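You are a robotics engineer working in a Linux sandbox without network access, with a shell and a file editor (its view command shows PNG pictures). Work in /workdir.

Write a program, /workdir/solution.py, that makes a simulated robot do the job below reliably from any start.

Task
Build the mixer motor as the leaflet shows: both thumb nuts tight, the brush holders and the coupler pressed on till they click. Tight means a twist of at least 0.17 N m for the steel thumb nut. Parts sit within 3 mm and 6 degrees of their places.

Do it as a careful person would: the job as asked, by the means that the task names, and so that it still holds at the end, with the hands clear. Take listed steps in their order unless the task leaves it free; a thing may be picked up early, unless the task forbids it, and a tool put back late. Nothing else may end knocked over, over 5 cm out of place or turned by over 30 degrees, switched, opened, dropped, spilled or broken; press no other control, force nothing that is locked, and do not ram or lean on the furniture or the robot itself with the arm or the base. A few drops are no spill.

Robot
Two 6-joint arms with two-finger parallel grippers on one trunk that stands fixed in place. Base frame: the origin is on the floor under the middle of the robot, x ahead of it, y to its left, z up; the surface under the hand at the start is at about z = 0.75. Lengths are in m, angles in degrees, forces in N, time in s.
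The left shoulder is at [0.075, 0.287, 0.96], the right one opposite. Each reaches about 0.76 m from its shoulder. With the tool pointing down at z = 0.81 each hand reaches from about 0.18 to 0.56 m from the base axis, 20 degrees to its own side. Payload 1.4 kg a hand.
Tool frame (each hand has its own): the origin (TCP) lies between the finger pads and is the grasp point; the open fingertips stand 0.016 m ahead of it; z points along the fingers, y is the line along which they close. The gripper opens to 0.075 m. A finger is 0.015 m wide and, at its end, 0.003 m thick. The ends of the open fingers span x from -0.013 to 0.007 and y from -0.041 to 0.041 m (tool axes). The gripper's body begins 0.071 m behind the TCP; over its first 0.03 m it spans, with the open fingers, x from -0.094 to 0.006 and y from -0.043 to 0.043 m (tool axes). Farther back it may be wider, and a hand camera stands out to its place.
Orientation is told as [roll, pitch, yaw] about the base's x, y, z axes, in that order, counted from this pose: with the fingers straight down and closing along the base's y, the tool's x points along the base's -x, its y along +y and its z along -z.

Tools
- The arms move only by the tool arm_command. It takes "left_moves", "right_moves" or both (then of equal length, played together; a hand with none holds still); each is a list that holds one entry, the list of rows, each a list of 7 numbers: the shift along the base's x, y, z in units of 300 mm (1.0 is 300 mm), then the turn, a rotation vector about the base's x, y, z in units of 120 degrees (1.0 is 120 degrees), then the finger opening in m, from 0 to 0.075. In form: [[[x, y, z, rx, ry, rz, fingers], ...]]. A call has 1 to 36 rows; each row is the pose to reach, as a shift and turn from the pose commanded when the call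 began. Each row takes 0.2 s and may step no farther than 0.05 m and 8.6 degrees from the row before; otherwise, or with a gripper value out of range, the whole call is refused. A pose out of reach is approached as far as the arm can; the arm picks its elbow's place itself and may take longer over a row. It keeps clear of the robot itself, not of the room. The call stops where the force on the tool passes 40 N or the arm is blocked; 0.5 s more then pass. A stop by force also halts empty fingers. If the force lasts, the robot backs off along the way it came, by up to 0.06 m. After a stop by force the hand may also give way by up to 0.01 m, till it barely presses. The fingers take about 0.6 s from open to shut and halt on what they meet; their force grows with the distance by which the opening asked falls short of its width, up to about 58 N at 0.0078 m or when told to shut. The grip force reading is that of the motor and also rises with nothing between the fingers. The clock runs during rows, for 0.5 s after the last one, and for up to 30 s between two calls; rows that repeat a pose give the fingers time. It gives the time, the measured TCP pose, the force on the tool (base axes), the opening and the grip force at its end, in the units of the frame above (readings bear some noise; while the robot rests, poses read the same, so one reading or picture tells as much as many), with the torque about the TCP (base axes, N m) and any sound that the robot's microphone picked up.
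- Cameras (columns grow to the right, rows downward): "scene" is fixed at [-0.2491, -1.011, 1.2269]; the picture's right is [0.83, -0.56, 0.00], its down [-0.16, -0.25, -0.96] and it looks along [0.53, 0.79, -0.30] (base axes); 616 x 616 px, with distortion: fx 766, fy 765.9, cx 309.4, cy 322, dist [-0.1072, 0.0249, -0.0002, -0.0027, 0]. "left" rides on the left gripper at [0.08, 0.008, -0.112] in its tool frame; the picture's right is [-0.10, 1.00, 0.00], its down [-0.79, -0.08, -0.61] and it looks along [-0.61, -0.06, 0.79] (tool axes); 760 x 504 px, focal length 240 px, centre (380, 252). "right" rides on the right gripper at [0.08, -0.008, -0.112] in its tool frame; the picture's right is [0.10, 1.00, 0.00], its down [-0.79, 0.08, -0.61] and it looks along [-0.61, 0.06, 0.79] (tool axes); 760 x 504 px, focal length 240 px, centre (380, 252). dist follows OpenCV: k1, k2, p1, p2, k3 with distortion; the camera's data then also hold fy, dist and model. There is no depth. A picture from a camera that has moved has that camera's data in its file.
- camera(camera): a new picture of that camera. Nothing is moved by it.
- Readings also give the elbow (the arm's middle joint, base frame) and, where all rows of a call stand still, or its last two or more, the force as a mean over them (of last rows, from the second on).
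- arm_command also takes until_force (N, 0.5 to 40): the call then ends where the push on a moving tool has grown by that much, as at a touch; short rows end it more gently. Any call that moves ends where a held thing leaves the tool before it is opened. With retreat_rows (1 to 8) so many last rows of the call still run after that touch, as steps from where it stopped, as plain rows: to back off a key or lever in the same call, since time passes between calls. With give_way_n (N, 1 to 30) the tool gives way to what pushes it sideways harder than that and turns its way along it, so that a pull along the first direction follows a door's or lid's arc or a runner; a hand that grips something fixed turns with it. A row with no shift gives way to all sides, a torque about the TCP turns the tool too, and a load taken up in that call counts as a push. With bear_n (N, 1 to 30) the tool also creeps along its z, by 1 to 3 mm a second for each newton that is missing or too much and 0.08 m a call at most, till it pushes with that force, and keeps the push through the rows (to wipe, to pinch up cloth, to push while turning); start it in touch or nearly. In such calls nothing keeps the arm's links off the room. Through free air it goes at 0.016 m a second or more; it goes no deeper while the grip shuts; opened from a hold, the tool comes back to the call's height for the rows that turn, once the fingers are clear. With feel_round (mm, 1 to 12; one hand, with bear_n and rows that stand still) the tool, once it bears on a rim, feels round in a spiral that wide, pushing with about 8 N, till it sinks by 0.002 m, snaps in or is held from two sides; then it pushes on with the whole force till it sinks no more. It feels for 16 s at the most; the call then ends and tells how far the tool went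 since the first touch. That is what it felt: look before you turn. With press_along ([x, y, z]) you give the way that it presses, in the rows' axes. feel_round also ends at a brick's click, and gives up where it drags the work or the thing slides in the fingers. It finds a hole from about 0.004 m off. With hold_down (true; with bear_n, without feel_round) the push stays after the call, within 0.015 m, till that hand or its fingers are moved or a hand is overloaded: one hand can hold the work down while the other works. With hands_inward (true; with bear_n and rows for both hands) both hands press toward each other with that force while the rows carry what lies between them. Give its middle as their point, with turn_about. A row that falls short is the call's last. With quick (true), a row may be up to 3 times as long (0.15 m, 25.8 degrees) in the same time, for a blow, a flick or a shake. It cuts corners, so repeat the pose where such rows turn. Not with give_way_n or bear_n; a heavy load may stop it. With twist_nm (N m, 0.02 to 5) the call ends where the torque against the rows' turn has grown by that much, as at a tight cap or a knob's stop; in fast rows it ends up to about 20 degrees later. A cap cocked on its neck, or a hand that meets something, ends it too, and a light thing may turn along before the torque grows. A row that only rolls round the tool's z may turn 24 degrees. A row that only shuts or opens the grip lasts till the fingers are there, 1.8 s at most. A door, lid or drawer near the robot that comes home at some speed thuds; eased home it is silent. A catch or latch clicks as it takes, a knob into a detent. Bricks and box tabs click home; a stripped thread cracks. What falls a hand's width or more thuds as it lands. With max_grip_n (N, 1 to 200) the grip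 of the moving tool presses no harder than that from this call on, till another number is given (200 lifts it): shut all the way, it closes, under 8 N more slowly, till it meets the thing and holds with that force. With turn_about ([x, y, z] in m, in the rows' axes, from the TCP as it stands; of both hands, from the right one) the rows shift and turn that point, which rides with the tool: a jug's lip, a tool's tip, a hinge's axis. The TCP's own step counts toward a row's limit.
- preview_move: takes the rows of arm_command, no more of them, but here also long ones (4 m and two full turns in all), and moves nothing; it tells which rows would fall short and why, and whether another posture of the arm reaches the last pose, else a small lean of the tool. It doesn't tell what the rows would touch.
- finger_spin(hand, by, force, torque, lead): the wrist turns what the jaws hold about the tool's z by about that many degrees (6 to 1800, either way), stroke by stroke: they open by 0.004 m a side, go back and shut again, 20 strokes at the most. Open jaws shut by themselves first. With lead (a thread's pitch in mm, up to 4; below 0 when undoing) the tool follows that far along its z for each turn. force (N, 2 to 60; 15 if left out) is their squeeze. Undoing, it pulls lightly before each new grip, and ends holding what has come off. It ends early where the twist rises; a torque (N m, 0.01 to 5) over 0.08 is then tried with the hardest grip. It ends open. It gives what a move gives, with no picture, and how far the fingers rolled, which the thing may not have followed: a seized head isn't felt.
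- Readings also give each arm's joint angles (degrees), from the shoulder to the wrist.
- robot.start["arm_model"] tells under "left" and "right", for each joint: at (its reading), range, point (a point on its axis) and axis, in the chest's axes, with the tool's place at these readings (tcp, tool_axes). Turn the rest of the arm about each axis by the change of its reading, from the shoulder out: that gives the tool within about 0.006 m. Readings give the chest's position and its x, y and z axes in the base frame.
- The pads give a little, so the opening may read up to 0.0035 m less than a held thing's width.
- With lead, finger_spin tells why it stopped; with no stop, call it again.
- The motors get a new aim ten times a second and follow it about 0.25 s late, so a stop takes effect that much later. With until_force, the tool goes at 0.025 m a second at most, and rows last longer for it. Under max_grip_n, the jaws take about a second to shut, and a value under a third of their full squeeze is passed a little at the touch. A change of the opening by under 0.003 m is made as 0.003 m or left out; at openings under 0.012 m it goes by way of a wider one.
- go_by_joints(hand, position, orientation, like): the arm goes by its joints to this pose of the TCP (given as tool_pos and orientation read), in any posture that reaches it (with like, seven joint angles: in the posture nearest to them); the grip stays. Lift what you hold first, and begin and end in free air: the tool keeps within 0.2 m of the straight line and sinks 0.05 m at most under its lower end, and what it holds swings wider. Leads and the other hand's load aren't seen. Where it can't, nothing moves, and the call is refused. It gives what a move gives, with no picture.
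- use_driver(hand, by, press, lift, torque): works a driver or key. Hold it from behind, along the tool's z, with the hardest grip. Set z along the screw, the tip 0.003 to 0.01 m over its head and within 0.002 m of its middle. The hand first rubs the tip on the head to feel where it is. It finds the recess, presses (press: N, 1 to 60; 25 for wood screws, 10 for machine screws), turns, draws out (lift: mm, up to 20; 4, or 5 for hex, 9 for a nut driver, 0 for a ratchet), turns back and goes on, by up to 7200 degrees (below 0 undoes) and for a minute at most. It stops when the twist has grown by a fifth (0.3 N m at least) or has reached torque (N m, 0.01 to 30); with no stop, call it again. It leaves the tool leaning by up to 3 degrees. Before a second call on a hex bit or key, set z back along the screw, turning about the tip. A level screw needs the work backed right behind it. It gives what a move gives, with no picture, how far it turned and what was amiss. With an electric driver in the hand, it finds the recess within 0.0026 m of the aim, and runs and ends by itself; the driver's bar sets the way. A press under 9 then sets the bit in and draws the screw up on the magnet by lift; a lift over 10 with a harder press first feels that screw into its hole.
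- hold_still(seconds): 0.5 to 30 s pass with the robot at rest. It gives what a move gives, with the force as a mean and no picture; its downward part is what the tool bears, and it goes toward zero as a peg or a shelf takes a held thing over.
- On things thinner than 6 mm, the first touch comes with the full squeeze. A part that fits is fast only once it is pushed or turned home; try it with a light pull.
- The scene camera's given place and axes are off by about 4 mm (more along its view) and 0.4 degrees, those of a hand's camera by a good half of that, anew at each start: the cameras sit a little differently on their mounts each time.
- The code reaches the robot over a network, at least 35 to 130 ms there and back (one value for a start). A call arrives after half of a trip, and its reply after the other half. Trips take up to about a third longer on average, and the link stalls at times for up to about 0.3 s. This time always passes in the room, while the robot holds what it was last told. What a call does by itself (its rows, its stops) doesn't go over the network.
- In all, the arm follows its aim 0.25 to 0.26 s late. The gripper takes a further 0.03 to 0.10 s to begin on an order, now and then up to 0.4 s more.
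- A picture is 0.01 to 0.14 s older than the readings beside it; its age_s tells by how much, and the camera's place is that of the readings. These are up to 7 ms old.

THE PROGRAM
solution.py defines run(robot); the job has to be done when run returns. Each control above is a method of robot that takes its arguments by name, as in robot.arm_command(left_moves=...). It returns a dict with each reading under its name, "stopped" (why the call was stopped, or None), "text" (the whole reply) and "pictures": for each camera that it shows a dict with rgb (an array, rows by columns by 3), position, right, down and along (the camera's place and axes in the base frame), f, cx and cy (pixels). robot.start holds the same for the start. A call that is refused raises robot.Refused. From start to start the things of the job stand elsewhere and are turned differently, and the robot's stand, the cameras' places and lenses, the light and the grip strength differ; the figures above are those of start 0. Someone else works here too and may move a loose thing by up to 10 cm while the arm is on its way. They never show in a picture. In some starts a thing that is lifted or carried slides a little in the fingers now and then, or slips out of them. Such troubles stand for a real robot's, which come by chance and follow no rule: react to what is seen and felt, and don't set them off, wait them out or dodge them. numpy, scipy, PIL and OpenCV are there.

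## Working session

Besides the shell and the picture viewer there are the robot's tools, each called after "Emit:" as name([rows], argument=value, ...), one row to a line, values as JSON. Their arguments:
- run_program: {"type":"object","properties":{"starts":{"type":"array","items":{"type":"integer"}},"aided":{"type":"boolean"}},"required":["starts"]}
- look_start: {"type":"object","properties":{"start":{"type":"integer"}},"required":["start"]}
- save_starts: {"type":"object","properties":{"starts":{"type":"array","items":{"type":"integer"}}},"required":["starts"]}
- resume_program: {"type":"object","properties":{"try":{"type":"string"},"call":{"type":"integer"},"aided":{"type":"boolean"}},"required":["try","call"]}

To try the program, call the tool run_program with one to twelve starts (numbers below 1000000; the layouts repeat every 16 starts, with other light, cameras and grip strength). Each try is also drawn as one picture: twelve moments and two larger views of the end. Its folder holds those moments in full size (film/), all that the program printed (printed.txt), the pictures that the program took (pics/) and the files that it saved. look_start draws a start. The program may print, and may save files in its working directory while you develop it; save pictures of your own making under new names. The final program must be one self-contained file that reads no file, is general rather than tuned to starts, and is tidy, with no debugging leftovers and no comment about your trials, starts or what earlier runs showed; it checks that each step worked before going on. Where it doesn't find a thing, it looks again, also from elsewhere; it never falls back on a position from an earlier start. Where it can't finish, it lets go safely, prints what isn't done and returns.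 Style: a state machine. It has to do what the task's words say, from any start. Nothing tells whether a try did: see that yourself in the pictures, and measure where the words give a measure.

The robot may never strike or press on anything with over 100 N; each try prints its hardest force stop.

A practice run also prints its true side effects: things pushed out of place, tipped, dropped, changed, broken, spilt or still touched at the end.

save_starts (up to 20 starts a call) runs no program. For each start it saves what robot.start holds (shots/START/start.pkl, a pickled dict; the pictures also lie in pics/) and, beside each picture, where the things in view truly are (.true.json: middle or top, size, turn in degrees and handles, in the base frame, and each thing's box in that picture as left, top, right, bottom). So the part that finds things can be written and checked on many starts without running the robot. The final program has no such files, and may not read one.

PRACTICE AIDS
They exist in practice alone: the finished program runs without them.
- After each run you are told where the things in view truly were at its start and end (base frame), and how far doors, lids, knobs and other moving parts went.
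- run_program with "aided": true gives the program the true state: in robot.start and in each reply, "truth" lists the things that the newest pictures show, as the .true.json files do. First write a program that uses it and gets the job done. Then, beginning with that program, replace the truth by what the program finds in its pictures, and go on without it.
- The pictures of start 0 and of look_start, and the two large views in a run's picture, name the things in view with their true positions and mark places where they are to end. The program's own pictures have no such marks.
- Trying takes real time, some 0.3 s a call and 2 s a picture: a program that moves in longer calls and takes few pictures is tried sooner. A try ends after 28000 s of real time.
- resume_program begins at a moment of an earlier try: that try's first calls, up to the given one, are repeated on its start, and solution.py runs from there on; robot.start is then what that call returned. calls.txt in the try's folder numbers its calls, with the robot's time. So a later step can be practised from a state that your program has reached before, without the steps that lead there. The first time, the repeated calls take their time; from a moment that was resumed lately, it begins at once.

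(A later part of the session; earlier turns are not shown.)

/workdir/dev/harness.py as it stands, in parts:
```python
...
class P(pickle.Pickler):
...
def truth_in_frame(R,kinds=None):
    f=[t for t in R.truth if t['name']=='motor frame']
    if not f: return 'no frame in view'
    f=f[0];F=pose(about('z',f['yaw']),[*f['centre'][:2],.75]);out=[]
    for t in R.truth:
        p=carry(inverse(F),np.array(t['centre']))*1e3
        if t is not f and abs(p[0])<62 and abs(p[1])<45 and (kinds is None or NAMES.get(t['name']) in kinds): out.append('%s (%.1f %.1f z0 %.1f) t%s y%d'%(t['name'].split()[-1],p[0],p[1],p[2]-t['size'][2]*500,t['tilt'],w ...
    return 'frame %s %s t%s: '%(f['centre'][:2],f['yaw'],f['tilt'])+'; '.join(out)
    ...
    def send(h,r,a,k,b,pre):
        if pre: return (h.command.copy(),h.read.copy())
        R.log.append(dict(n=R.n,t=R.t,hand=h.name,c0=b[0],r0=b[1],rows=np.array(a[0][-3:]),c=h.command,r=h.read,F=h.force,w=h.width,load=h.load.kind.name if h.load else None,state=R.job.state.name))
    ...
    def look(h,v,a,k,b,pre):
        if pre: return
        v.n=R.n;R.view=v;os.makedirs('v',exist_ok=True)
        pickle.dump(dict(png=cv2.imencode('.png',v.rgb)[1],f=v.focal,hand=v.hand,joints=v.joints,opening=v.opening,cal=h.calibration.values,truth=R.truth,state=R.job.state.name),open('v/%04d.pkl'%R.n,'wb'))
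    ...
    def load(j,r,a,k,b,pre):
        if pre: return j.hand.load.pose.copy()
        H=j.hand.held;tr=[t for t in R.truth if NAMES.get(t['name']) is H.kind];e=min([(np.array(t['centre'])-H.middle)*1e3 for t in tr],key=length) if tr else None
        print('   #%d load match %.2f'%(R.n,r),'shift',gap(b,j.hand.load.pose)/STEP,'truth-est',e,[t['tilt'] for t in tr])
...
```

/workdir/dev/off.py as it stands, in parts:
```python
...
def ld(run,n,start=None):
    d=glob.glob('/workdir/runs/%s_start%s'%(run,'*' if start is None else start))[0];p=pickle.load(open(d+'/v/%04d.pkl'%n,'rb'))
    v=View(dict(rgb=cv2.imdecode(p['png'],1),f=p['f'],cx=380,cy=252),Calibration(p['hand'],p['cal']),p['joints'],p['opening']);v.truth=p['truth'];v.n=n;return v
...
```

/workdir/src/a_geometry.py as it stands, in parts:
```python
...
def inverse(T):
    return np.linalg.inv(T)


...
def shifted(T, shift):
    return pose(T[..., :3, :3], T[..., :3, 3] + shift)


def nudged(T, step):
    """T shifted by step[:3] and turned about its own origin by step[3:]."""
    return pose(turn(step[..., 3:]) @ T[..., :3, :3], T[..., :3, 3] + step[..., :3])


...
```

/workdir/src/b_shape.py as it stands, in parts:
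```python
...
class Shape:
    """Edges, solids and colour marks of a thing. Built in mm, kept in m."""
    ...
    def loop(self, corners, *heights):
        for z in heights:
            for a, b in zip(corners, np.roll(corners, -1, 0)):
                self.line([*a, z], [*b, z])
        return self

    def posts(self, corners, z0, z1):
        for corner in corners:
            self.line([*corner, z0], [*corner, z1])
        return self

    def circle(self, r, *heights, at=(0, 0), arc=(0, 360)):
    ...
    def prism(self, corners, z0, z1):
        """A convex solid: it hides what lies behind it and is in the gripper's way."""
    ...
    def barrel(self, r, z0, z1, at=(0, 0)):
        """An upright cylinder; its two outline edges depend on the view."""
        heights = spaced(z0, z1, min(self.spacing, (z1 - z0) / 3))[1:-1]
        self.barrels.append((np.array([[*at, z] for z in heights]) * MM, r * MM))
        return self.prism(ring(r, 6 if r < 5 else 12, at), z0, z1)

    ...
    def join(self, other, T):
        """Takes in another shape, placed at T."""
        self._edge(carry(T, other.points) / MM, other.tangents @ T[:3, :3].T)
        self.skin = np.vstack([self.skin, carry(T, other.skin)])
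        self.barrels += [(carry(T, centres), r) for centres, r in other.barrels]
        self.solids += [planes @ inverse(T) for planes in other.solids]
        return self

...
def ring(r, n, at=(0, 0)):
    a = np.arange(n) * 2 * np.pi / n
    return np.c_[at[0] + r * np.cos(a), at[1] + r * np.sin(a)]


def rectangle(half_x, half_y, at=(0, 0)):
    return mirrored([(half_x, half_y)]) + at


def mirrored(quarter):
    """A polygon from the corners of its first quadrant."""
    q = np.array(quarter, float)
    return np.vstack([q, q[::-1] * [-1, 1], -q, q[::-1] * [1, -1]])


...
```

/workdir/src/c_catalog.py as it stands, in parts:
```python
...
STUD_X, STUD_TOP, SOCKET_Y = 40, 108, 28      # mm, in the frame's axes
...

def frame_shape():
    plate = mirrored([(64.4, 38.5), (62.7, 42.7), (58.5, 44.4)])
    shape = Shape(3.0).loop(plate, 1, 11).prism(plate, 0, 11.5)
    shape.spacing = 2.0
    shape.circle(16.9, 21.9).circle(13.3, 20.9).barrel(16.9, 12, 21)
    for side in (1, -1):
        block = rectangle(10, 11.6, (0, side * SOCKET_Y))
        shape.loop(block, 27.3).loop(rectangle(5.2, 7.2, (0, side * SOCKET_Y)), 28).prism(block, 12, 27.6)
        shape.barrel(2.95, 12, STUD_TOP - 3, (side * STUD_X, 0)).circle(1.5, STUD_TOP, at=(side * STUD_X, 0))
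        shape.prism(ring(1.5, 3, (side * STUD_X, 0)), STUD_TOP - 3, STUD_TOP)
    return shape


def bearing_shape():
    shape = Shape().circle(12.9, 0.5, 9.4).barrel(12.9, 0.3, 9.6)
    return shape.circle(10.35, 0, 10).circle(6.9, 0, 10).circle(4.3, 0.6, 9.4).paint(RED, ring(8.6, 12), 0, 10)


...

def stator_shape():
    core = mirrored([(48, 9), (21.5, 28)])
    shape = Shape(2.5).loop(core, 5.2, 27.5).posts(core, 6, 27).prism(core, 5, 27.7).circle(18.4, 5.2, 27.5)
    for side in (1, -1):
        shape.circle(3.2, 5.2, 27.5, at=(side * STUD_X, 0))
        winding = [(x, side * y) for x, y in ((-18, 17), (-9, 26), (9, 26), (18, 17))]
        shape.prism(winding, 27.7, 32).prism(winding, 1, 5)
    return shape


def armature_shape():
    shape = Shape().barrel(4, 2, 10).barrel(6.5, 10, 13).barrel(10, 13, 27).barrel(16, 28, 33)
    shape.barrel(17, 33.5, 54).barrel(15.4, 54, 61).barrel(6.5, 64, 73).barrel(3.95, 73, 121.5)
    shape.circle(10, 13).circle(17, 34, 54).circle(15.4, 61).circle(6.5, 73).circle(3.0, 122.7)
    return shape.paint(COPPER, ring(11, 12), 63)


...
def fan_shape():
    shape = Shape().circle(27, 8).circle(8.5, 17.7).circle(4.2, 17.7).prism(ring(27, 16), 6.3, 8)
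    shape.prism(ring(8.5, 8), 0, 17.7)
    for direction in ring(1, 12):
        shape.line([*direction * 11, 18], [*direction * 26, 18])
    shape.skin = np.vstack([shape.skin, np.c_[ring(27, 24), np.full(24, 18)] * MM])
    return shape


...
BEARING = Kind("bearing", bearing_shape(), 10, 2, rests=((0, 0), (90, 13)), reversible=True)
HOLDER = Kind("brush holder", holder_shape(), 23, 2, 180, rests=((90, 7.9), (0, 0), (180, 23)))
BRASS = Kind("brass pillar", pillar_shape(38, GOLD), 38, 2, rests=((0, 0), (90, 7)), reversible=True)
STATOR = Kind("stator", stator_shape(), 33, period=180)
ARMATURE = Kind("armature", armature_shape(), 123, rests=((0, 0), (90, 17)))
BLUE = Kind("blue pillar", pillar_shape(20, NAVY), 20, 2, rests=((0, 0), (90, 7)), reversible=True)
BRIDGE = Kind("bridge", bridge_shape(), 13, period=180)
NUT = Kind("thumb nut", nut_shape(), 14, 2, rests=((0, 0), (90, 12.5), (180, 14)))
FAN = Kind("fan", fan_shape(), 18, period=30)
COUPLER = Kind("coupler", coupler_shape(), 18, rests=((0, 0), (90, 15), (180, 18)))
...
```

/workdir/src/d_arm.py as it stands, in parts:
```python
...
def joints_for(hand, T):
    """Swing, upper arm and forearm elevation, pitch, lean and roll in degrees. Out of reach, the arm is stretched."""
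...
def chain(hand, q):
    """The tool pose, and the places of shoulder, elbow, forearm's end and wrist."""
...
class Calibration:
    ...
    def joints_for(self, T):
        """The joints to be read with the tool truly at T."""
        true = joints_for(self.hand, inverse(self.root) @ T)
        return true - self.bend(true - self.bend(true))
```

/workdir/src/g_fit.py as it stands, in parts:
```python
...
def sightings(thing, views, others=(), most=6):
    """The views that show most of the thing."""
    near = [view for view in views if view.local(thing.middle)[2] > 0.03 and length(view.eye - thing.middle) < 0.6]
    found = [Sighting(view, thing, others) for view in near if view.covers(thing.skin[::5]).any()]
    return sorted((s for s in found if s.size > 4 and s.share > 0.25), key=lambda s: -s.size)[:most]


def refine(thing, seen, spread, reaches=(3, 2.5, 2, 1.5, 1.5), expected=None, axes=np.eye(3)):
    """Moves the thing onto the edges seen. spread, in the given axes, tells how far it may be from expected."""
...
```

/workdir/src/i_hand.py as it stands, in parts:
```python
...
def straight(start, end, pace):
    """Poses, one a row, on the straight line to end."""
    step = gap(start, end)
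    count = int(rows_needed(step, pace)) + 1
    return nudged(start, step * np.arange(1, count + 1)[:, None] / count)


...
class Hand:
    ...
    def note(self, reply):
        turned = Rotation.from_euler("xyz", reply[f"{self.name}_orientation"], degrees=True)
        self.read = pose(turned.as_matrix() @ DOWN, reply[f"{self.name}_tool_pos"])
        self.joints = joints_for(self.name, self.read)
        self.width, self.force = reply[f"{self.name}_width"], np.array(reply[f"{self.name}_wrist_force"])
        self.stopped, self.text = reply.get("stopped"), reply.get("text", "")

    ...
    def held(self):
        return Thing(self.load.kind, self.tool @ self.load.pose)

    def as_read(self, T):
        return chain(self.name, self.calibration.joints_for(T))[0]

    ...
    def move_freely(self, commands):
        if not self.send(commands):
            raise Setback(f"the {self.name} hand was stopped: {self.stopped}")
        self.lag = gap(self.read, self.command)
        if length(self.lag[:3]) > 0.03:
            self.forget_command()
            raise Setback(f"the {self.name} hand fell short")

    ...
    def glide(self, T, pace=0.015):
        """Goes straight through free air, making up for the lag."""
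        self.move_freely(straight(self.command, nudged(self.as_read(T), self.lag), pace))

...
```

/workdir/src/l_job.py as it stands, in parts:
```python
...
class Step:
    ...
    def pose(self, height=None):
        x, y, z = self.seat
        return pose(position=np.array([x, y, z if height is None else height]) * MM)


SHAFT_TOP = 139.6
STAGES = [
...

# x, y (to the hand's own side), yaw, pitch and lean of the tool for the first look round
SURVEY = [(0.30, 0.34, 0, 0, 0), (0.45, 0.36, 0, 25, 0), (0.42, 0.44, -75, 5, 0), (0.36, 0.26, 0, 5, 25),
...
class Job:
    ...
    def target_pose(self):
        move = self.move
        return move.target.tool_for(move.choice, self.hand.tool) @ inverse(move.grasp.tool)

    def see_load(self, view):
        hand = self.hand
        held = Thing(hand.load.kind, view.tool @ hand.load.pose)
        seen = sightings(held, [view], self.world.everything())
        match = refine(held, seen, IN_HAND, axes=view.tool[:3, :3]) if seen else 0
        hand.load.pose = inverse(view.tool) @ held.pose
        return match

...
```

View /tmp/a.png

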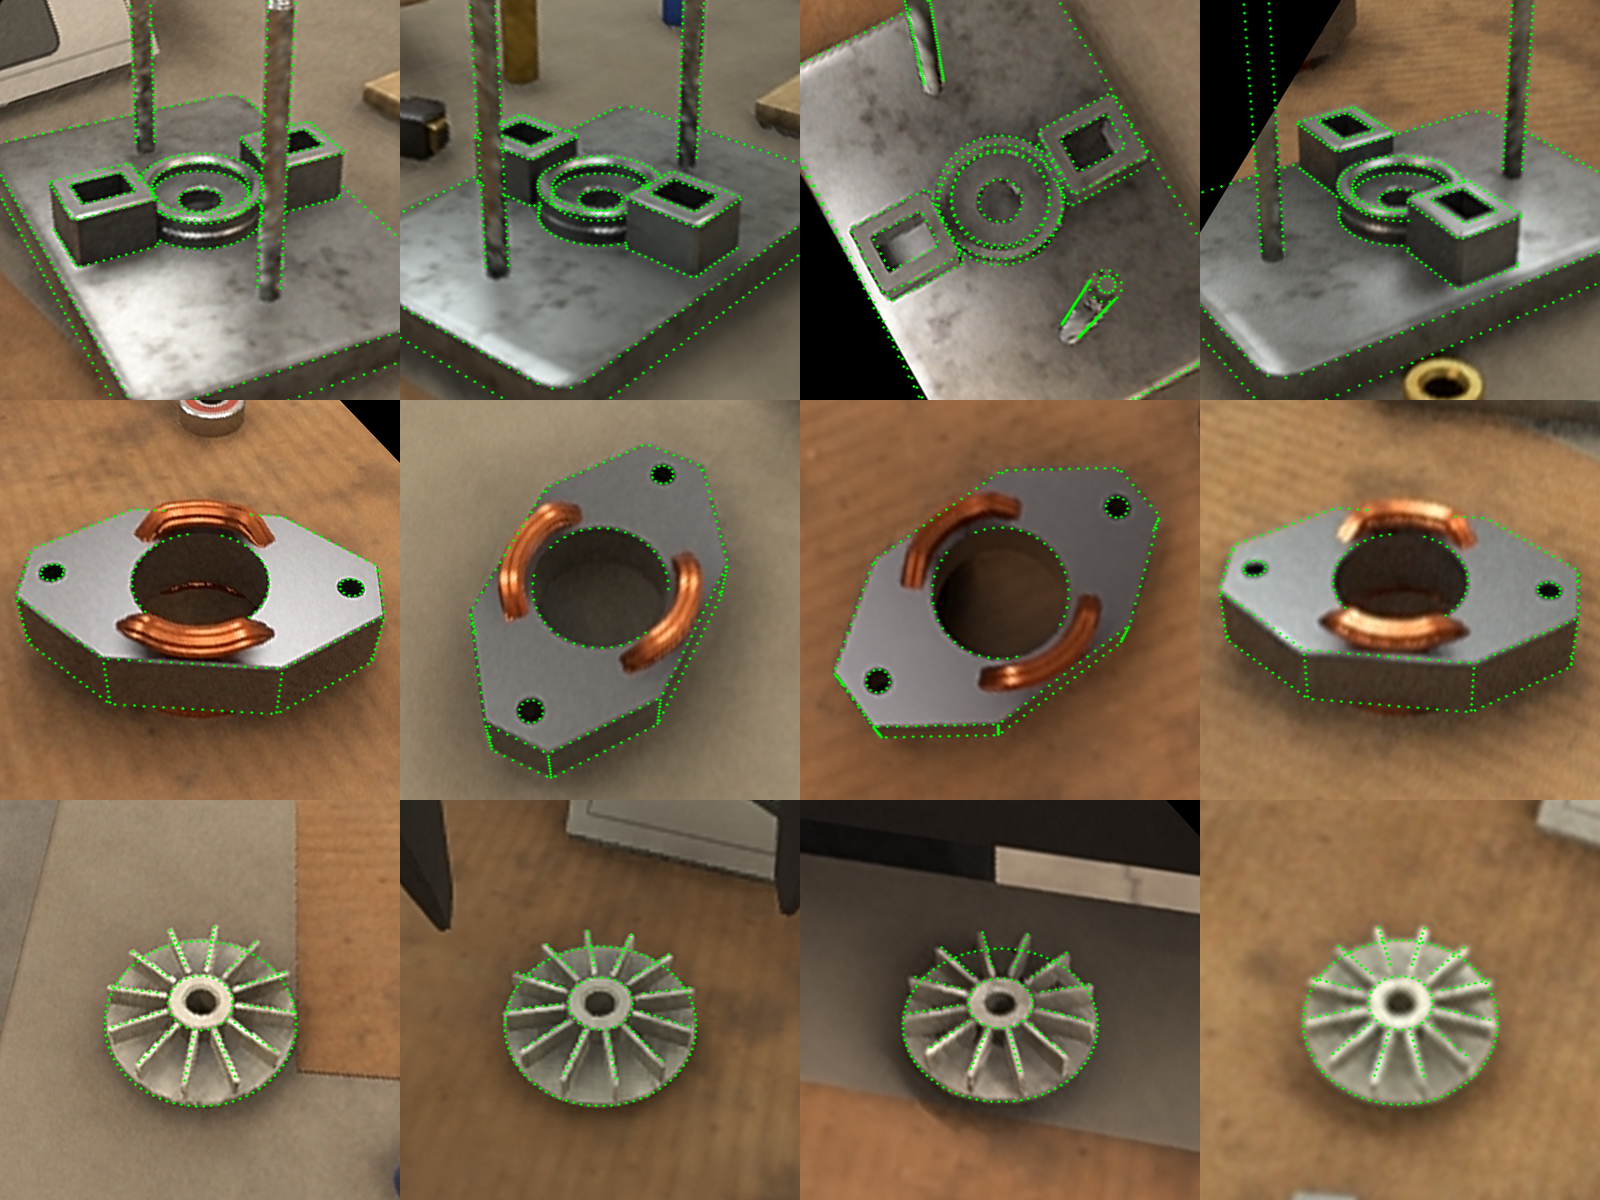

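```bash
cd /workdir; python3 - <<'E'
s=open('src/c_catalog.py').read()
a=s.index('def frame_shape');b=s.index('def bearing_shape')
s=s[:a]+'''def frame_shape():
    plate = mirrored([(64.3, 38.5), (62.7, 42.7), (58.5, 44.25)])
    shape = Shape(3.0).loop(plate, 2.4, 12.6).prism(plate, 0, 13.2)
    shape.spacing = 2.0
    shape.circle(17, 23.2).circle(13.2, 22.4).circle(6, 18.5).barrel(16.9, 14, 18.5).prism(ring(13, 8), 18, 18.7)
    for side in (1, -1):
        block = rectangle(9.95, 11.45, (0, side * SOCKET_Y))
        shape.loop(block, 14.2, 28.9).loop(rectangle(5.2, 7.2, (0, side * SOCKET_Y)), 29.8).prism(block, 14, 29.4)
        shape.barrel(2.87, 14, STUD_TOP - 3, (side * STUD_X, 0)).circle(1.5, STUD_TOP - 0.3, at=(side * STUD_X, 0))
        shape.prism(ring(1.5, 3, (side * STUD_X, 0)), STUD_TOP - 3, STUD_TOP)
    return shape


'''+s[b:]
a=s.index('def stator_shape');b=s.index('def armature_shape')
s=s[:a]+'''def stator_shape():
    core = mirrored([(47.9, 8.9), (21.8, 27.9)])
    shape = Shape(2.5).loop(core, 6.5, 25.8).posts(core, 7, 25).prism(core, 6.3, 26.2).circle(18.25, 6.3, 26.3)
    for side in (1, -1):
        shape.circle(3.1, 6.3, 26.3, at=(side * STUD_X, 0))
        winding = [(x, side * y) for x, y in ((-18, 17), (-9, 26), (9, 26), (18, 17))]
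        shape.prism(winding, 26.2, 32).prism(winding, 1, 6.3)
    return shape


'''+s[b:]
s=s.replace("Shape().circle(27, 8).circle(8.5, 17.7).circle(4.2, 17.7).prism(ring(27, 16), 6.3, 8)","Shape().circle(27.2, 8.4).circle(8.8, 17.2).circle(4.4, 17.8).prism(ring(27, 16), 6.3, 8.4)").replace("shape.prism(ring(8.5, 8), 0, 17.7)","shape.prism(ring(8.5, 8), 0, 17.5)").replace("[*direction * 11, 18], [*direction * 26, 18]","[*direction * 11, 18.4], [*direction * 26, 18.4]")
open('src/c_catalog.py','w').write(s)
s=open('src/l_job.py').read()
a=s.index('SHAFT_TOP = ');b=s.index('# x, y (to the hand')
s=s[:a]+'''SHAFT_TOP = 142
STAGES = [
    [Step(BEARING, (0, 0, 19), 24, release=2.5)],
    [Step(HOLDER, (0, side * SOCKET_Y, 21), 30) for side in (1, -1)],
    [Step(BRASS, (side * STUD_X, 0, 14), STUD_TOP) for side in (1, -1)],
    [Step(STATOR, (0, 0, 45.7), STUD_TOP - 6.3)],
    [Step(ARMATURE, (0, 0, 19), 78)],
    [Step(BLUE, (side * STUD_X, 0, 72), STUD_TOP) for side in (1, -1)],
    [Step(BRIDGE, (0, 0, 92), SHAFT_TOP, on_shaft=True)],
    [Step(NUT, (side * STUD_X, 0, 99), STUD_TOP, release=4) for side in (1, -1)],
    [Step(BEARING, (0, 0, 99), SHAFT_TOP, release=2.5, on_shaft=True)],
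    [Step(FAN, (0, 0, 109), SHAFT_TOP, on_shaft=True)],
    [Step(COUPLER, (0, 0, 127), SHAFT_TOP, on_shaft=True)],
]

'''+s[b:]
open('src/l_job.py','w').write(s)
E
cat > dev/cfg.py <<'E'
RESUME={7:('009',113),2:('009',114)}
def hook(job,R):
    h=job.hand;rng=np.random.default_rng(0);m=job.world.motor;step=job.step
    spin=pose((inverse(m.pose)@job.target_pose())[:3,:3]);m.pose=m.settled
    def tool_at(z,off=(0,0)): return shifted(m.pose@step.pose(z)@spin@inverse(h.load.pose),np.r_[off,0]*MM)
    def settle(T,amp=.7,n=6):
        q=joints_for(h.name,nudged(h.as_read(T),h.lag));k=np.array([(-1)**i*(1-i/n) for i in range(n+1)])
        h.move_freely(np.vstack([straight(h.command,chain(h.name,q)[0],.01),chain(h.name,q+amp*k[:,None]*np.array([1,1,0,1,1,1.]))[0]]))
    def see():
        v=h.look();job.see_load(v);e=m.settled;refine(m,sightings(m,[v],[h.held]),np.array([5,5,1.5,.3,.3,5.]),expected=e)
        return (inverse(m.pose)@h.held.pose)[:3,3]*1e3-np.r_[step.seat[:2],0]
    h.lag*=0
    for rad,deep,n in((2.5,5,16),(3.5,5,24),(1.5,5,16)):
      for i,o in enumerate((0,1.2,1.2,1.2,1.2,2,2)):
        a=i*1.57+.4*rad;off=o*np.array([np.cos(a),np.sin(a)])
        settle(tool_at(34));p0=see()
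        T=nudged(h.as_read(tool_at(30,off)),h.lag);k=np.arange(1,n+1)/n;ph=np.arange(n)*np.pi/2*.9
        r=rad*np.minimum(1,3*(1-k));z=np.interp(k,[0,.3,1],[3,-deep*.5,-deep])
        h.send(shifted(np.array([T]*n),np.c_[r*np.cos(ph),r*np.sin(ph),z]*MM));p1=see()
        print('RES',rad,deep,'off',m.pose[:3,:3].T@np.r_[off,0],'hover',p0,'end',p1,'F',h.force,truth_in_frame(R,[HOLDER]))
    return True
E
```

```text
(no output)
```

Emit:
resume_program(try="009_start2", call=114, aided=true)

```text
start 2: the program ran to its end; ended at 318 s after 84 calls; force stops 0; side effects: mx brush0 is still touched; picture: runs/014_start2/film.png
truly, at the start (base frame, m): motor frame middle [0.41, 0.037, 0.804], turned -96.0 degrees; ball bearing middle [0.447, 0.344, 0.755], turned 143.0 degrees; ball bearing middle [0.234, -0.092, 0.755], turned -29.0 degrees; long brass pillar middle [0.486, 0.206, 0.769], turned -89.0 degrees; short blue pillar middle [0.334, 0.023, 0.76], turned 97.0 degrees; long brass pillar middle [0.254, -0.004, 0.769], turned -25.0 degrees; short blue pillar middle [0.272, -0.297, 0.76], turned 68.0 degrees; stator middle [0.236, 0.163, 0.766], turned 111.0 degrees; armature middle [0.374, -0.083, 0.811], turned -154.0 degrees; bearing bridge middle [0.402, 0.19, 0.756], turned 15.0 degrees; cooling fan middle [0.338, 0.374, 0.759], turned 93.0 degrees; brush holder middle [0.462, -0.356, 0.758], turned -41.0 degrees; steel thumb nut middle [0.495, 0.061, 0.757], turned -114.0 degrees; brush holder middle [0.368, -0.302, 0.758], turned -130.0 degrees; steel thumb nut middle [0.273, -0.172, 0.757], turned -178.0 degrees; black coupler middle [0.324, 0.29, 0.759], turned 113.0 degrees
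truly, at the end (base frame, m): motor frame middle [0.41, 0.037, 0.804], turned -97.0 degrees; ball bearing middle [0.447, 0.344, 0.755], turned 143.0 degrees; ball bearing middle [0.41, 0.037, 0.774], turned -44.0 degrees; long brass pillar middle [0.486, 0.206, 0.769], turned -89.0 degrees; short blue pillar middle [0.334, 0.023, 0.76], turned 97.0 degrees; long brass pillar middle [0.254, -0.004, 0.769], turned -25.0 degrees; short blue pillar middle [0.272, -0.297, 0.76], turned 68.0 degrees; stator middle [0.236, 0.163, 0.766], turned 111.0 degrees; armature middle [0.374, -0.083, 0.811], turned -154.0 degrees; bearing bridge middle [0.402, 0.19, 0.756], turned 15.0 degrees; cooling fan middle [0.338, 0.374, 0.759], turned 93.0 degrees; brush holder middle [0.382, 0.04, 0.791], turned -100.0 degrees; steel thumb nut middle [0.495, 0.061, 0.757], turned -114.0 degrees; brush holder middle [0.368, -0.302, 0.758], turned -130.0 degrees; steel thumb nut middle [0.273, -0.172, 0.757], turned -178.0 degrees; black coupler middle [0.324, 0.29, 0.759], turned 113.0 degrees
end State.PRESS left 14 t 317.8 calls 198 real 172
```

```bash
cd /workdir; d=$(ls -d runs/* | tail -1); grep -v load $d/out.txt; grep load $d/out.txt | head -5
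```

```text
resumed /workdir/runs/009_start2/ck/0114_PRESS.pkl
== #114 PRESS t=0 real=0 cpu=0 
RES 2.5 5 off [0. 0. 0.] hover [ 1.3   1.26 31.99] end [ 0.54 -0.63 28.39] F [0.8 0.2 0.6] frame [0.41, 0.037] -97.0 t0: holder (0.4 -28.2 z0 29.5) t0 y-4
RES 2.5 5 off [0.53 1.08 0.  ] hover [ 0.02 -1.35 36.49] end [ 1.77 -1.25 28.26] F [0.  0.8 0.2] frame [0.41, 0.037] -97.0 t0: holder (-0.7 -27.3 z0 30.5) t1 y-4
RES 2.5 5 off [-1.08  0.53 -0.  ] hover [ 0.38 -2.5  31.57] end [ 0.71  2.   28.51] F [-0.8 -1.4 -1.3] frame [0.41, 0.037] -97.0 t0: holder (-0.2 -31.3 z0 30.5) t1 y-3
RES 2.5 5 off [-0.53 -1.08  0.  ] hover [ 0.17  2.26 34.99] end [ 0.41 -0.63 27.42] F [0.2 0.5 1.4] frame [0.41, 0.037] -97.0 t0: holder (0.4 -28.2 z0 29.5) t0 y-3
RES 2.5 5 off [ 1.08 -0.53 -0.  ] hover [-1.24  0.38 31.87] end [ 2.7  -1.74 28.47] F [ 0.2  0.2 -0.4] frame [0.41, 0.037] -97.0 t0: holder (-1.7 -27.4 z0 30.5) t1 y-3
RES 2.5 5 off [0.89 1.79 0.  ] hover [ 1.76 -0.51 36.03] end [ 0.39 -0.59 27.29] F [0.7 0.4 0.2] frame [0.41, 0.037] -97.0 t0: holder (0.4 -28.2 z0 29.5) t1 y-3
RES 2.5 5 off [-1.79  0.89 -0.  ] hover [-1.84  0.32 31.95] end [ 0.1   0.15 28.94] F [-0.7 -0.9 -2.4] frame [0.41, 0.037] -97.0 t0: holder (0.6 -29.1 z0 30.5) t1 y-4
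RES 3.5 5 off [0. 0. 0.] hover [ 1.71 -0.2  35.97] end [ 0.39 -0.67 27.15] F [-1.6 -1.4  0.6] frame [0.41, 0.037] -97.0 t0: holder (0.4 -28.2 z0 28.5) t1 y-3
RES 3.5 5 off [ 0.07  1.2  -0.  ] hover [-0.18  2.08 31.27] end [ 0.44 -0.76 28.26] F [ 0.7 -0.6 -0.2] frame [0.41, 0.037] -97.0 t0: holder (0.4 -28.2 z0 29.5) t0 y-3
RES 3.5 5 off [-1.2   0.07 -0.  ] hover [ 0.06 -4.18 36.48] end [ 0.37 -0.75 27.47] F [-0.6 -0.5  1. ] frame [0.41, 0.037] -97.0 t0: holder (0.4 -28.2 z0 29.5) t1 y-3
RES 3.5 5 off [-0.07 -1.2   0.  ] hover [-2.42  1.34 31.7 ] end [ 2.24 -2.34 27.87] F [-0.8 -1.3  0.1] frame [0.41, 0.037] -97.0 t0: holder (-1.8 -26.4 z0 30.5) t1 y-3
RES 3.5 5 off [ 1.2  -0.07  0.  ] hover [ 2.45 -0.15 34.08] end [ 0.41 -0.73 27.76] F [-1.2 -1.3  0.4] frame [0.41, 0.037] -97.0 t0: holder (0.4 -28.2 z0 29.5) t1 y-3
RES 3.5 5 off [0.12 2.   0.  ] hover [-1.12 -0.2  35.26] end [ 0.27 -0.86 27.3 ] F [ 0.5 -0.6  1.1] frame [0.41, 0.037] -97.0 t0: holder (0.4 -28.2 z0 29.5) t0 y-3
RES 3.5 5 off [-2.    0.12 -0.  ] hover [ 0.79  0.4  31.77] end [ 0.28 -0.81 27.43] F [ 1.3  0.1 -0.2] frame [0.41, 0.037] -97.0 t0: holder (0.4 -28.2 z0 29.5) t1 y-3
RES 1.5 5 off [0. 0. 0.] hover [-2.05  0.43 34.62] end [ 2.36 -0.56 28.27] F [-1.2 -2.7  1. ] frame [0.41, 0.037] -97.0 t0: holder (-0.8 -26.3 z0 29.5) t1 y-3
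RES 1.5 5 off [0.91 0.79 0.  ] hover [ 0.54  0.3  31.79] end [ 0.9  -1.11 28.89] F [-0.4 -1.4 -0.4] frame [0.41, 0.037] -97.0 t0: holder (-0.7 -27.3 z0 30.5) t0 y-3
RES 1.5 5 off [-0.79  0.91 -0.  ] hover [ 0.03 -0.87 33.57] end [ 0.8  -1.17 28.46] F [-0.6  0.8 -0.4] frame [0.41, 0.037] -97.0 t0: holder (0.3 -27.2 z0 30.5) t0 y-3
RES 1.5 5 off [-0.91 -0.78  0.  ] hover [ 0.89 -0.51 34.65] end [ 0.34 -0.73 28.22] F [1.  1.2 1.4] frame [0.41, 0.037] -97.0 t0: holder (0.4 -28.2 z0 29.5) t0 y-3
RES 1.5 5 off [ 0.78 -0.91  0.  ] hover [ 1.22  0.23 34.24] end [ 0.39 -0.74 28.25] F [-1.1 -0.9 -0.2] frame [0.41, 0.037] -97.0 t0: holder (0.4 -28.2 z0 29.5) t0 y-3
RES 1.5 5 off [1.51 1.31 0.  ] hover [-1.55 -1.66 34.07] end [ 0.24 -0.81 27.78] F [-0.6 -0.8  0.2] frame [0.41, 0.037] -97.0 t0: holder (0.4 -28.2 z0 29.5) t0 y-3
RES 1.5 5 off [-1.31  1.51 -0.  ] hover [-0.56  0.86 33.55] end [ 0.3  -0.68 27.69] F [-1.4 -1.2  1.1] frame [0.41, 0.037] -97.0 t0: holder (0.4 -28.2 z0 29.5) t0 y-3
   #116 load match 0.42 shift [-0.26 -0.05 -0.13 -0.01  0.39  0.01] truth-est [0.14 0.07 0.11] [0, 90]
   #118 load match 0.41 shift [-0.05 -0.12  0.02 -0.01  0.13 -0.  ] truth-est [-0.3  -0.12 -0.07] [0, 90]
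   #120 load match 0.43 shift [ 0.19 -0.08  0.27 -0.01  0.38 -0.01] truth-est [ 1.13 -1.19  0.36] [0, 90]
   #122 load match 0.40 shift [-0.09  0.   -0.09 -0.01  0.04  0.02] truth-est [ 1.37 -1.21  1.18] [1, 90]
   #124 load match 0.45 shift [-0.05 -0.04 -0.    0.    0.01  0.01] truth-est [-1.01  0.73  0.24] [1, 90]
```

```bash
cd /workdir; cat > dev/cfg.py <<'E'
RESUME={7:('009',113),2:('009',114)}
def hook(job,R):
    h=job.hand;rng=np.random.default_rng(0)
    h.glide(shifted(h.tool,0.03*UP));q0=joints_for(h.name,h.read);D=[]
    M=np.eye(6);M[2,1]=1;M[3,1]=1;M[3,2]=1
    # staircase, all joints together (motor space), then random steps
    s=np.r_[np.arange(0,1.3,.15),np.arange(1.2,-1.3,-.15),np.arange(-1.2,.1,.15)]
    for d in [np.array([1,1,-1,1,1,1.])*x for x in s]+list(rng.uniform(-1,1,(50,6))):
        T=chain(h.name,q0+M@d)[0];h.send(straight(h.command,T,.003));D.append((d,np.linalg.solve(M,h.joints-q0),R.last[h.name+'_joint angles']))
    pickle.dump(D,open('fr.pkl','wb'))
    return True
E
```

```text
(no output)
```

Emit:
resume_program(try="009_start2", call=114, aided=true)

```text
start 2: the program ran to its end; ended at 282 s after 86 calls; force stops 0; side effects: mx brush0 is still touched; picture: runs/015_start2/film.png
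truly, at the start (base frame, m): motor frame middle [0.41, 0.037, 0.804], turned -96.0 degrees; ball bearing middle [0.447, 0.344, 0.755], turned 143.0 degrees; ball bearing middle [0.234, -0.092, 0.755], turned -29.0 degrees; long brass pillar middle [0.486, 0.206, 0.769], turned -89.0 degrees; short blue pillar middle [0.334, 0.023, 0.76], turned 97.0 degrees; long brass pillar middle [0.254, -0.004, 0.769], turned -25.0 degrees; short blue pillar middle [0.272, -0.297, 0.76], turned 68.0 degrees; stator middle [0.236, 0.163, 0.766], turned 111.0 degrees; armature middle [0.374, -0.083, 0.811], turned -154.0 degrees; bearing bridge middle [0.402, 0.19, 0.756], turned 15.0 degrees; cooling fan middle [0.338, 0.374, 0.759], turned 93.0 degrees; brush holder middle [0.462, -0.356, 0.758], turned -41.0 degrees; steel thumb nut middle [0.495, 0.061, 0.757], turned -114.0 degrees; brush holder middle [0.368, -0.302, 0.758], turned -130.0 degrees; steel thumb nut middle [0.273, -0.172, 0.757], turned -178.0 degrees; black coupler middle [0.324, 0.29, 0.759], turned 113.0 degrees
truly, at the end (base frame, m): motor frame middle [0.41, 0.037, 0.804], turned -97.0 degrees; ball bearing middle [0.447, 0.344, 0.755], turned 143.0 degrees; ball bearing middle [0.41, 0.037, 0.774], turned -44.0 degrees; long brass pillar middle [0.486, 0.206, 0.769], turned -89.0 degrees; short blue pillar middle [0.334, 0.023, 0.76], turned 97.0 degrees; long brass pillar middle [0.254, -0.004, 0.769], turned -25.0 degrees; short blue pillar middle [0.272, -0.297, 0.76], turned 68.0 degrees; stator middle [0.236, 0.163, 0.766], turned 111.0 degrees; armature middle [0.374, -0.083, 0.811], turned -154.0 degrees; bearing bridge middle [0.402, 0.19, 0.756], turned 15.0 degrees; cooling fan middle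 [0.338, 0.374, 0.759], turned 93.0 degrees; brush holder middle [0.381, 0.041, 0.809], turned -100.0 degrees; steel thumb nut middle [0.495, 0.061, 0.757], turned -114.0 degrees; brush holder middle [0.368, -0.302, 0.758], turned -130.0 degrees; steel thumb nut middle [0.273, -0.172, 0.757], turned -178.0 degrees; black coupler middle [0.324, 0.29, 0.759], turned 113.0 degrees
end State.PRESS left 14 t 281.5 calls 200 real 132
```

```bash
cd /workdir; d=$(ls -d runs/* | tail -1); python3 - <<E
import pickle,numpy as np
np.set_printoptions(suppress=True,precision=2,linewidth=200)
D=pickle.load(open('$d/fr.pkl','rb'))
for d,r,j in D[:35]: print('%5.2f'%d[0],r*[1,1,-1,1,1,1])
C=np.array([d[0] for d in D]);Q=np.array([d[1] for d in D])
for k in range(6):
    want=C[36:,k]-Q[35:-1,k];err=C[36:,k]-Q[36:,k];o=np.argsort(want);print(k,' '.join('%.1f:%.2f'%(a,b) for a,b in zip(want[o],err[o])))
E
```

```text
 0.00 [ 0.13  0.15  0.45  0.37 -0.08 -0.13]
 0.15 [0.08 0.14 0.02 0.28 0.3  0.  ]
 0.30 [ 0.3   0.1  -0.08  0.14  0.24  0.09]
 0.45 [ 0.31 -0.02  0.08  0.45  0.52  0.27]
 0.60 [0.57 0.1  0.23 0.34 0.54 0.21]
 0.75 [0.66 0.37 0.76 0.95 0.57 0.41]
 0.90 [0.72 0.92 1.58 1.37 0.84 0.84]
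 1.05 [1.03 0.94 1.7  1.69 0.88 0.81]
 1.20 [1.19 0.95 1.61 1.72 0.86 0.96]
 1.20 [1.18 0.97 1.67 1.76 0.86 0.96]
 1.05 [1.12 0.89 1.02 1.11 0.8  0.93]
 0.90 [1.07 0.74 0.82 0.92 0.82 0.98]
 0.75 [0.88 0.88 1.12 1.24 0.8  0.76]
 0.60 [0.62 0.82 0.89 1.06 0.8  0.73]
 0.45 [ 0.57  0.26 -0.1   0.05  0.59  0.61]
 0.30 [0.28 0.35 0.11 0.24 0.65 0.68]
 0.15 [0.26 0.33 0.19 0.15 0.24 0.32]
 0.00 [ 0.12 -0.45 -1.16 -0.92  0.1   0.19]
-0.15 [-0.19 -0.37 -0.05  0.06  0.18  0.09]
-0.30 [-0.28 -0.49 -0.91 -0.79 -0.16 -0.2 ]
-0.45 [-0.32 -0.4  -0.82 -0.73 -0.24 -0.17]
-0.60 [-0.28 -0.52 -0.76 -0.72 -0.5  -0.5 ]
-0.75 [-0.68 -0.57 -0.2  -0.39 -0.46 -0.59]
-0.90 [-0.73 -0.55 -0.55 -0.59 -0.84 -0.84]
-1.05 [-0.84 -1.19 -1.43 -1.35 -0.97 -0.92]
-1.20 [-1.1  -1.11 -0.93 -0.93 -0.97 -0.96]
-1.20 [-1.1  -1.11 -0.93 -0.93 -0.97 -0.96]
-1.05 [-1.   -1.22 -1.1  -1.13 -0.94 -1.05]
-0.90 [-1.05 -1.33 -1.74 -1.52 -0.96 -1.1 ]
-0.75 [-0.87 -1.25 -1.6  -1.41 -0.69 -0.89]
-0.60 [-0.57 -0.94 -0.38 -0.45 -0.77 -0.89]
-0.45 [-0.56 -0.84 -0.42 -0.5  -0.57 -0.6 ]
-0.30 [-0.33 -0.85 -0.44 -0.43 -0.52 -0.53]
-0.15 [-0.21 -0.66 -0.19 -0.15 -0.48 -0.36]
-0.00 [ 0.04 -0.57 -0.01  0.09 -0.36 -0.42]
0 -1.5:-0.25 -1.5:-0.12 -1.4:-0.12 -1.1:-0.04 -1.0:-0.16 -1.0:-0.31 -0.9:-0.19 -0.9:-0.11 -0.9:-0.12 -0.9:-0.12 -0.9:-0.26 -0.9:-0.25 -0.8:-0.03 -0.8:-0.27 -0.6:-0.32 -0.6:-0.16 -0.6:-0.11 -0.4:-0.09 -0.4:-0.06 -0.3:-0.20 -0.1:-0.05 0.0:-0.00 0.0:0.00 0.1:-0.03 0.1:0.16 0.1:0.05 0.1:0.04 0.2:-0.05 0.3:0.05 0.3:0.12 0.3:0.09 0.4:-0.04 0.4:0.15 0.5:0.19 0.5:0.20 0.5:0.22 0.5:0.10 0.6:0.22 0.7:-0.08 0.9:-0.13 0.9:0.03 0.9:0.22 0.9:0.18 1.0:0.06 1.1:0.22 1.1:0.06 1.2:0.11 1.3:0.21 1.7:0.13
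1 -1.4:-0.31 -0.9:-0.41 -0.8:-0.02 -0.8:-0.02 -0.8:-0.06 -0.7:-0.17 -0.6:0.36 -0.6:0.34 -0.6:0.26 -0.5:-0.13 -0.5:-0.39 -0.5:-0.15 -0.4:-0.39 -0.4:0.04 -0.4:-0.26 -0.3:-0.02 -0.3:0.14 -0.2:0.12 -0.2:0.28 -0.2:-0.08 -0.2:-0.15 -0.2:0.07 -0.1:0.26 -0.1:-0.07 0.1:0.38 0.1:0.05 0.2:-0.11 0.2:0.41 0.3:0.21 0.3:-0.25 0.4:0.14 0.5:0.51 0.6:0.62 0.7:0.17 0.7:-0.23 0.7:0.84 0.7:0.25 0.7:0.40 0.9:0.37 1.0:0.42 1.0:0.22 1.0:0.58 1.0:0.22 1.1:0.30 1.2:0.24 1.3:0.61 1.3:0.83 1.6:0.56 2.0:0.50
2 -2.3:0.68 -2.2:-0.40 -2.1:0.28 -1.5:0.65 -1.4:-0.23 -1.4:0.67 -1.3:-0.51 -1.2:-0.54 -1.2:0.32 -1.2:-0.22 -1.1:-0.78 -1.1:0.51 -1.1:1.00 -1.0:-0.35 -1.0:-0.56 -0.9:-0.17 -0.8:0.56 -0.7:0.38 -0.6:-0.78 -0.3:0.03 -0.3:-0.17 -0.3:-0.10 -0.2:-0.54 -0.2:-0.29 -0.1:0.29 -0.1:-0.48 -0.1:0.30 -0.0:0.11 0.0:0.34 0.1:0.16 0.3:-0.43 0.3:-0.24 0.5:-0.92 0.5:-0.48 0.6:-0.14 0.6:-0.12 0.8:-0.01 1.0:0.46 1.0:0.16 1.1:-0.20 1.2:-0.48 1.4:0.23 1.4:0.73 1.5:-1.00 1.5:0.51 1.5:0.04 2.0:-0.51 2.4:-0.25 2.7:-0.83
3 -1.7:0.54 -1.4:-0.18 -1.3:0.79 -1.3:-0.12 -1.2:-0.15 -1.0:0.43 -1.0:0.41 -0.9:-0.24 -0.8:0.30 -0.7:0.16 -0.7:0.71 -0.6:-0.01 -0.5:-0.18 -0.4:0.40 -0.4:-0.14 -0.4:-0.47 -0.3:0.07 -0.3:0.31 -0.3:-0.02 -0.3:-0.07 -0.3:0.38 -0.3:0.07 -0.3:-0.63 -0.2:0.74 -0.2:-0.44 -0.2:-0.18 -0.0:0.25 0.1:-0.29 0.2:0.39 0.3:0.16 0.3:-0.64 0.4:0.36 0.5:0.24 0.5:-0.18 0.6:-0.08 0.6:-0.04 0.8:-0.21 0.8:0.03 0.9:-0.14 0.9:0.63 1.0:-0.29 1.0:0.06 1.2:0.24 1.3:0.29 1.7:-0.37 1.7:-0.36 2.1:-0.49 2.1:0.14 2.3:0.50
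4 -1.2:-0.34 -1.1:-0.35 -1.1:-0.39 -1.0:-0.31 -0.9:-0.22 -0.8:-0.21 -0.8:-0.03 -0.8:-0.16 -0.8:-0.43 -0.7:-0.33 -0.7:-0.41 -0.7:-0.06 -0.6:-0.01 -0.6:-0.23 -0.5:0.03 -0.4:-0.27 -0.4:-0.09 -0.2:-0.18 -0.2:-0.18 -0.2:-0.07 -0.2:-0.03 -0.1:-0.04 -0.1:-0.16 -0.1:0.05 -0.1:0.18 0.1:0.06 0.1:-0.00 0.1:0.20 0.1:-0.15 0.2:0.04 0.2:0.12 0.2:0.01 0.3:0.13 0.3:0.01 0.3:-0.05 0.3:0.04 0.4:0.11 0.4:-0.13 0.5:0.11 0.5:0.16 0.6:0.12 0.6:0.32 0.6:0.22 0.8:0.29 0.9:0.44 1.1:0.12 1.3:0.27 1.4:0.25 1.6:-0.05
5 -1.9:-0.07 -1.5:-0.04 -1.3:-0.26 -1.2:-0.36 -1.1:0.03 -0.9:-0.14 -0.9:-0.07 -0.9:-0.17 -0.8:-0.16 -0.6:0.07 -0.6:-0.23 -0.5:-0.07 -0.5:-0.15 -0.5:0.01 -0.4:-0.07 -0.4:-0.02 -0.3:-0.33 -0.2:0.07 -0.2:-0.13 -0.2:-0.01 -0.2:-0.03 -0.1:0.11 0.0:0.15 0.0:-0.04 0.1:0.13 0.1:0.23 0.2:0.21 0.3:0.17 0.3:0.15 0.3:0.22 0.4:0.10 0.4:0.14 0.5:0.13 0.5:0.34 0.5:0.17 0.7:0.19 0.7:0.08 0.7:0.22 0.7:0.25 0.8:0.06 0.8:0.21 0.8:0.17 1.0:0.45 1.0:0.05 1.1:-0.03 1.2:0.31 1.2:0.02 1.5:0.14 1.8:0.24
```

```bash
cd /workdir; d=$(ls -d runs/* | tail -1); python3 - <<E
import pickle,numpy as np
np.set_printoptions(suppress=True,precision=2,linewidth=200)
D=pickle.load(open('$d/fr.pkl','rb'))
J=np.array([d[2] for d in D])
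for (d,r,j),x in zip(D[:35],J-J[0]): print('%5.2f'%d[0],x)
C=np.array([d[0] for d in D]);Q=np.array([d[1] for d in D])
J=(J-J.mean(0))[:,[0,1,3,4,5,6]];A=np.c_[J,np.ones(len(J))];W=np.linalg.lstsq(A,Q,rcond=None)[0];print(W,(Q-A@W).std(0))
sg=np.sign(np.diag(W[:6]));Q=J*sg;Q+=(C-Q).mean(0)
for k in range(6):
    want=C[36:,k]-Q[35:-1,k];err=C[36:,k]-Q[36:,k];o=np.argsort(want);print(k,' '.join('%.1f:%.2f'%(a,b) for a,b in list(zip(want[o],err[o]))[::2]))
E
```

```text
 0.00 [0. 0. 0. 0. 0. 0. 0.]
 0.15 [ 0.   0.   0.  -0.4  0.  -0.3 -0.1]
 0.30 [ 0.2  0.   0.  -0.4  0.1 -0.3 -0.2]
 0.45 [ 0.2  0.   0.  -0.1 -0.3 -0.6 -0.4]
 0.60 [ 0.4  0.   0.  -0.1 -0.1 -0.6 -0.3]
 0.75 [ 0.5 -0.2  0.   0.3 -0.6 -0.7 -0.6]
 0.90 [ 0.6 -0.9  0.   1.2 -1.1 -0.9 -0.9]
 1.05 [ 0.9 -0.8  0.   1.3 -1.3 -0.9 -0.9]
 1.20 [ 1.1 -0.9  0.   1.4 -1.5 -0.9 -1. ]
 1.20 [ 1.1 -0.9  0.   1.4 -1.5 -0.9 -1. ]
 1.05 [ 1.  -0.7  0.   0.5 -0.7 -0.9 -1. ]
 0.90 [ 1.  -0.7  0.   0.5 -0.7 -0.8 -1. ]
 0.75 [ 0.8 -0.8  0.   0.7 -0.9 -0.9 -0.9]
 0.60 [ 0.5 -0.7  0.   0.4 -0.7 -0.9 -0.8]
 0.45 [ 0.5 -0.3  0.  -0.3  0.1 -0.6 -0.6]
 0.30 [ 0.2 -0.3  0.  -0.3  0.  -0.7 -0.7]
 0.15 [ 0.1 -0.2  0.  -0.2  0.1 -0.3 -0.4]
 0.00 [ 0.   0.4  0.  -1.3  1.  -0.2 -0.2]
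-0.15 [-0.3  0.5  0.  -0.5  0.3 -0.2 -0.2]
-0.30 [-0.4  0.6  0.  -1.4  1.1  0.2  0.1]
-0.45 [-0.4  0.5  0.  -1.2  1.   0.2  0.1]
-0.60 [-0.4  0.5  0.  -1.   0.9  0.5  0.5]
-0.75 [-0.8  0.6  0.  -0.5  0.6  0.4  0.5]
-0.90 [-0.8  0.5  0.  -0.7  0.7  0.8  0.7]
-1.05 [-0.9  1.3  0.  -1.8  1.7  1.   0.8]
-1.20 [-1.2  1.2  0.  -1.4  1.2  0.9  0.8]
-1.20 [-1.2  1.2  0.  -1.4  1.2  0.9  0.8]
-1.05 [-1.1  1.3  0.  -1.4  1.4  0.9  1. ]
-0.90 [-1.2  1.3  0.  -1.9  1.7  0.9  1.1]
-0.75 [-1.   1.4  0.  -2.   1.7  0.6  0.8]
-0.60 [-0.7  1.   0.  -0.6  0.7  0.8  0.8]
-0.45 [-0.7  0.9  0.  -0.6  0.7  0.6  0.5]
-0.30 [-0.4  0.8  0.  -0.6  0.6  0.5  0.4]
-0.15 [-0.3  0.7  0.  -0.5  0.3  0.4  0.3]
-0.00 [-0.1  0.7  0.  -0.5  0.2  0.3  0.3]
[[ 1.   -0.02  0.05 -0.04  0.    0.  ]
 [ 0.01 -1.03  0.06 -0.04 -0.01 -0.02]
 [-0.   -0.01 -0.98 -0.02 -0.01  0.  ]
 [-0.    0.   -0.02 -1.   -0.01  0.01]
 [-0.01 -0.01  0.02 -0.02 -0.99 -0.01]
 [-0.01  0.01  0.03 -0.03  0.01 -0.98]
 [ 0.1  -0.09  0.08  0.02  0.08 -0.03]] [0.03 0.06 0.1  0.08 0.04 0.04]
0 -1.5:-0.24 -1.4:-0.11 -1.0:-0.17 -0.9:-0.14 -0.9:-0.20 -0.9:-0.08 -0.9:-0.06 -0.7:-0.27 -0.5:-0.05 -0.3:-0.02 -0.1:-0.03 0.0:0.03 0.1:0.13 0.2:0.09 0.3:0.09 0.3:0.14 0.4:0.04 0.5:0.20 0.6:0.17 0.7:-0.10 0.9:0.02 1.0:0.06 1.1:0.21 1.2:0.11 1.8:0.20
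1 -1.6:-0.45 -0.9:-0.44 -0.9:0.02 -0.9:-0.25 -0.7:-0.20 -0.7:-0.47 -0.6:-0.09 -0.5:-0.51 -0.5:0.21 -0.4:-0.29 -0.4:-0.17 -0.2:-0.15 -0.0:-0.10 0.0:0.04 0.1:-0.28 0.1:-0.36 0.5:0.48 0.5:-0.49 0.5:0.65 0.7:0.27 0.8:0.39 0.8:0.03 0.9:0.25 1.2:0.53 1.8:0.42
2 -2.3:0.72 -2.0:-0.25 -1.4:0.88 -1.3:-0.46 -1.1:0.49 -1.0:-0.45 -1.0:-0.35 -0.9:1.23 -0.6:0.60 -0.5:-0.72 -0.2:-0.15 -0.2:0.03 -0.1:-0.27 0.0:0.21 0.1:0.52 0.2:-0.22 0.3:-0.47 0.7:-0.48 0.9:0.20 1.1:-0.15 1.2:-0.37 1.5:0.26 1.7:-0.10 2.2:-0.34 3.0:-0.92
3 -1.6:0.48 -1.4:-0.19 -1.3:0.65 -0.9:-0.11 -0.8:0.77 -0.8:0.34 -0.5:-0.13 -0.5:0.45 -0.4:0.38 -0.4:0.21 -0.4:0.04 -0.3:-0.37 -0.1:-0.33 -0.0:0.37 0.2:-0.29 0.3:0.28 0.4:-0.26 0.5:-0.03 0.7:-0.26 0.8:-0.08 1.0:0.68 1.1:0.35 1.7:-0.42 2.1:-0.41 2.2:0.10
4 -1.2:-0.27 -1.0:-0.41 -0.8:-0.24 -0.8:-0.37 -0.8:-0.06 -0.7:-0.30 -0.6:-0.22 -0.4:0.05 -0.3:-0.09 -0.2:-0.22 -0.1:-0.13 -0.1:0.02 -0.1:0.24 0.1:0.07 0.2:0.16 0.2:0.10 0.2:0.04 0.3:0.11 0.3:-0.16 0.5:0.10 0.5:0.33 0.6:0.21 1.0:0.41 1.2:0.32 1.6:-0.00
5 -1.9:-0.03 -1.4:-0.30 -1.1:-0.03 -0.9:-0.15 -0.8:-0.12 -0.6:0.11 -0.5:-0.15 -0.5:-0.11 -0.4:-0.17 -0.3:0.02 -0.2:-0.06 -0.1:0.04 0.1:0.16 0.1:0.13 0.3:0.09 0.3:0.05 0.4:0.21 0.5:0.29 0.7:0.18 0.7:-0.02 0.7:0.03 0.9:0.42 1.1:-0.10 1.2:0.19 1.8:0.20
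```

```bash
cd /workdir; cat > dev/cfg.py <<'E'
RESUME={7:('009',113),2:('009',114)}
def hook(job,R):
    h=job.hand;rng=np.random.default_rng(0)
    h.glide(shifted(h.tool,0.03*UP));B=h.command.copy()
    def p(tag): print(tag,(gap(B,h.command)/STEP)[:3],gap(B,h.read)/STEP,R.last[h.name+'_joint angles'],h.force)
    for i in range(4): h.send(np.array([B]));p('same')
    for i in range(3): h.note(R.hold_still(seconds=1));p('hold')
    for i in range(6): h.send(np.array([shifted(B,rng.uniform(-.02,.02,3)*MM)]));p('tiny')
    for i in range(16): h.send(np.array([shifted(B,-.5*i*MM*UP)]));p('z')
    for i in range(10): h.send(np.array([shifted(B,-(8+.5*i)*MM*UP)]*4));p('z4')
    for i in range(3): h.note(R.hold_still(seconds=1));p('hold')
    return True
E
```

```text
(no output)
```

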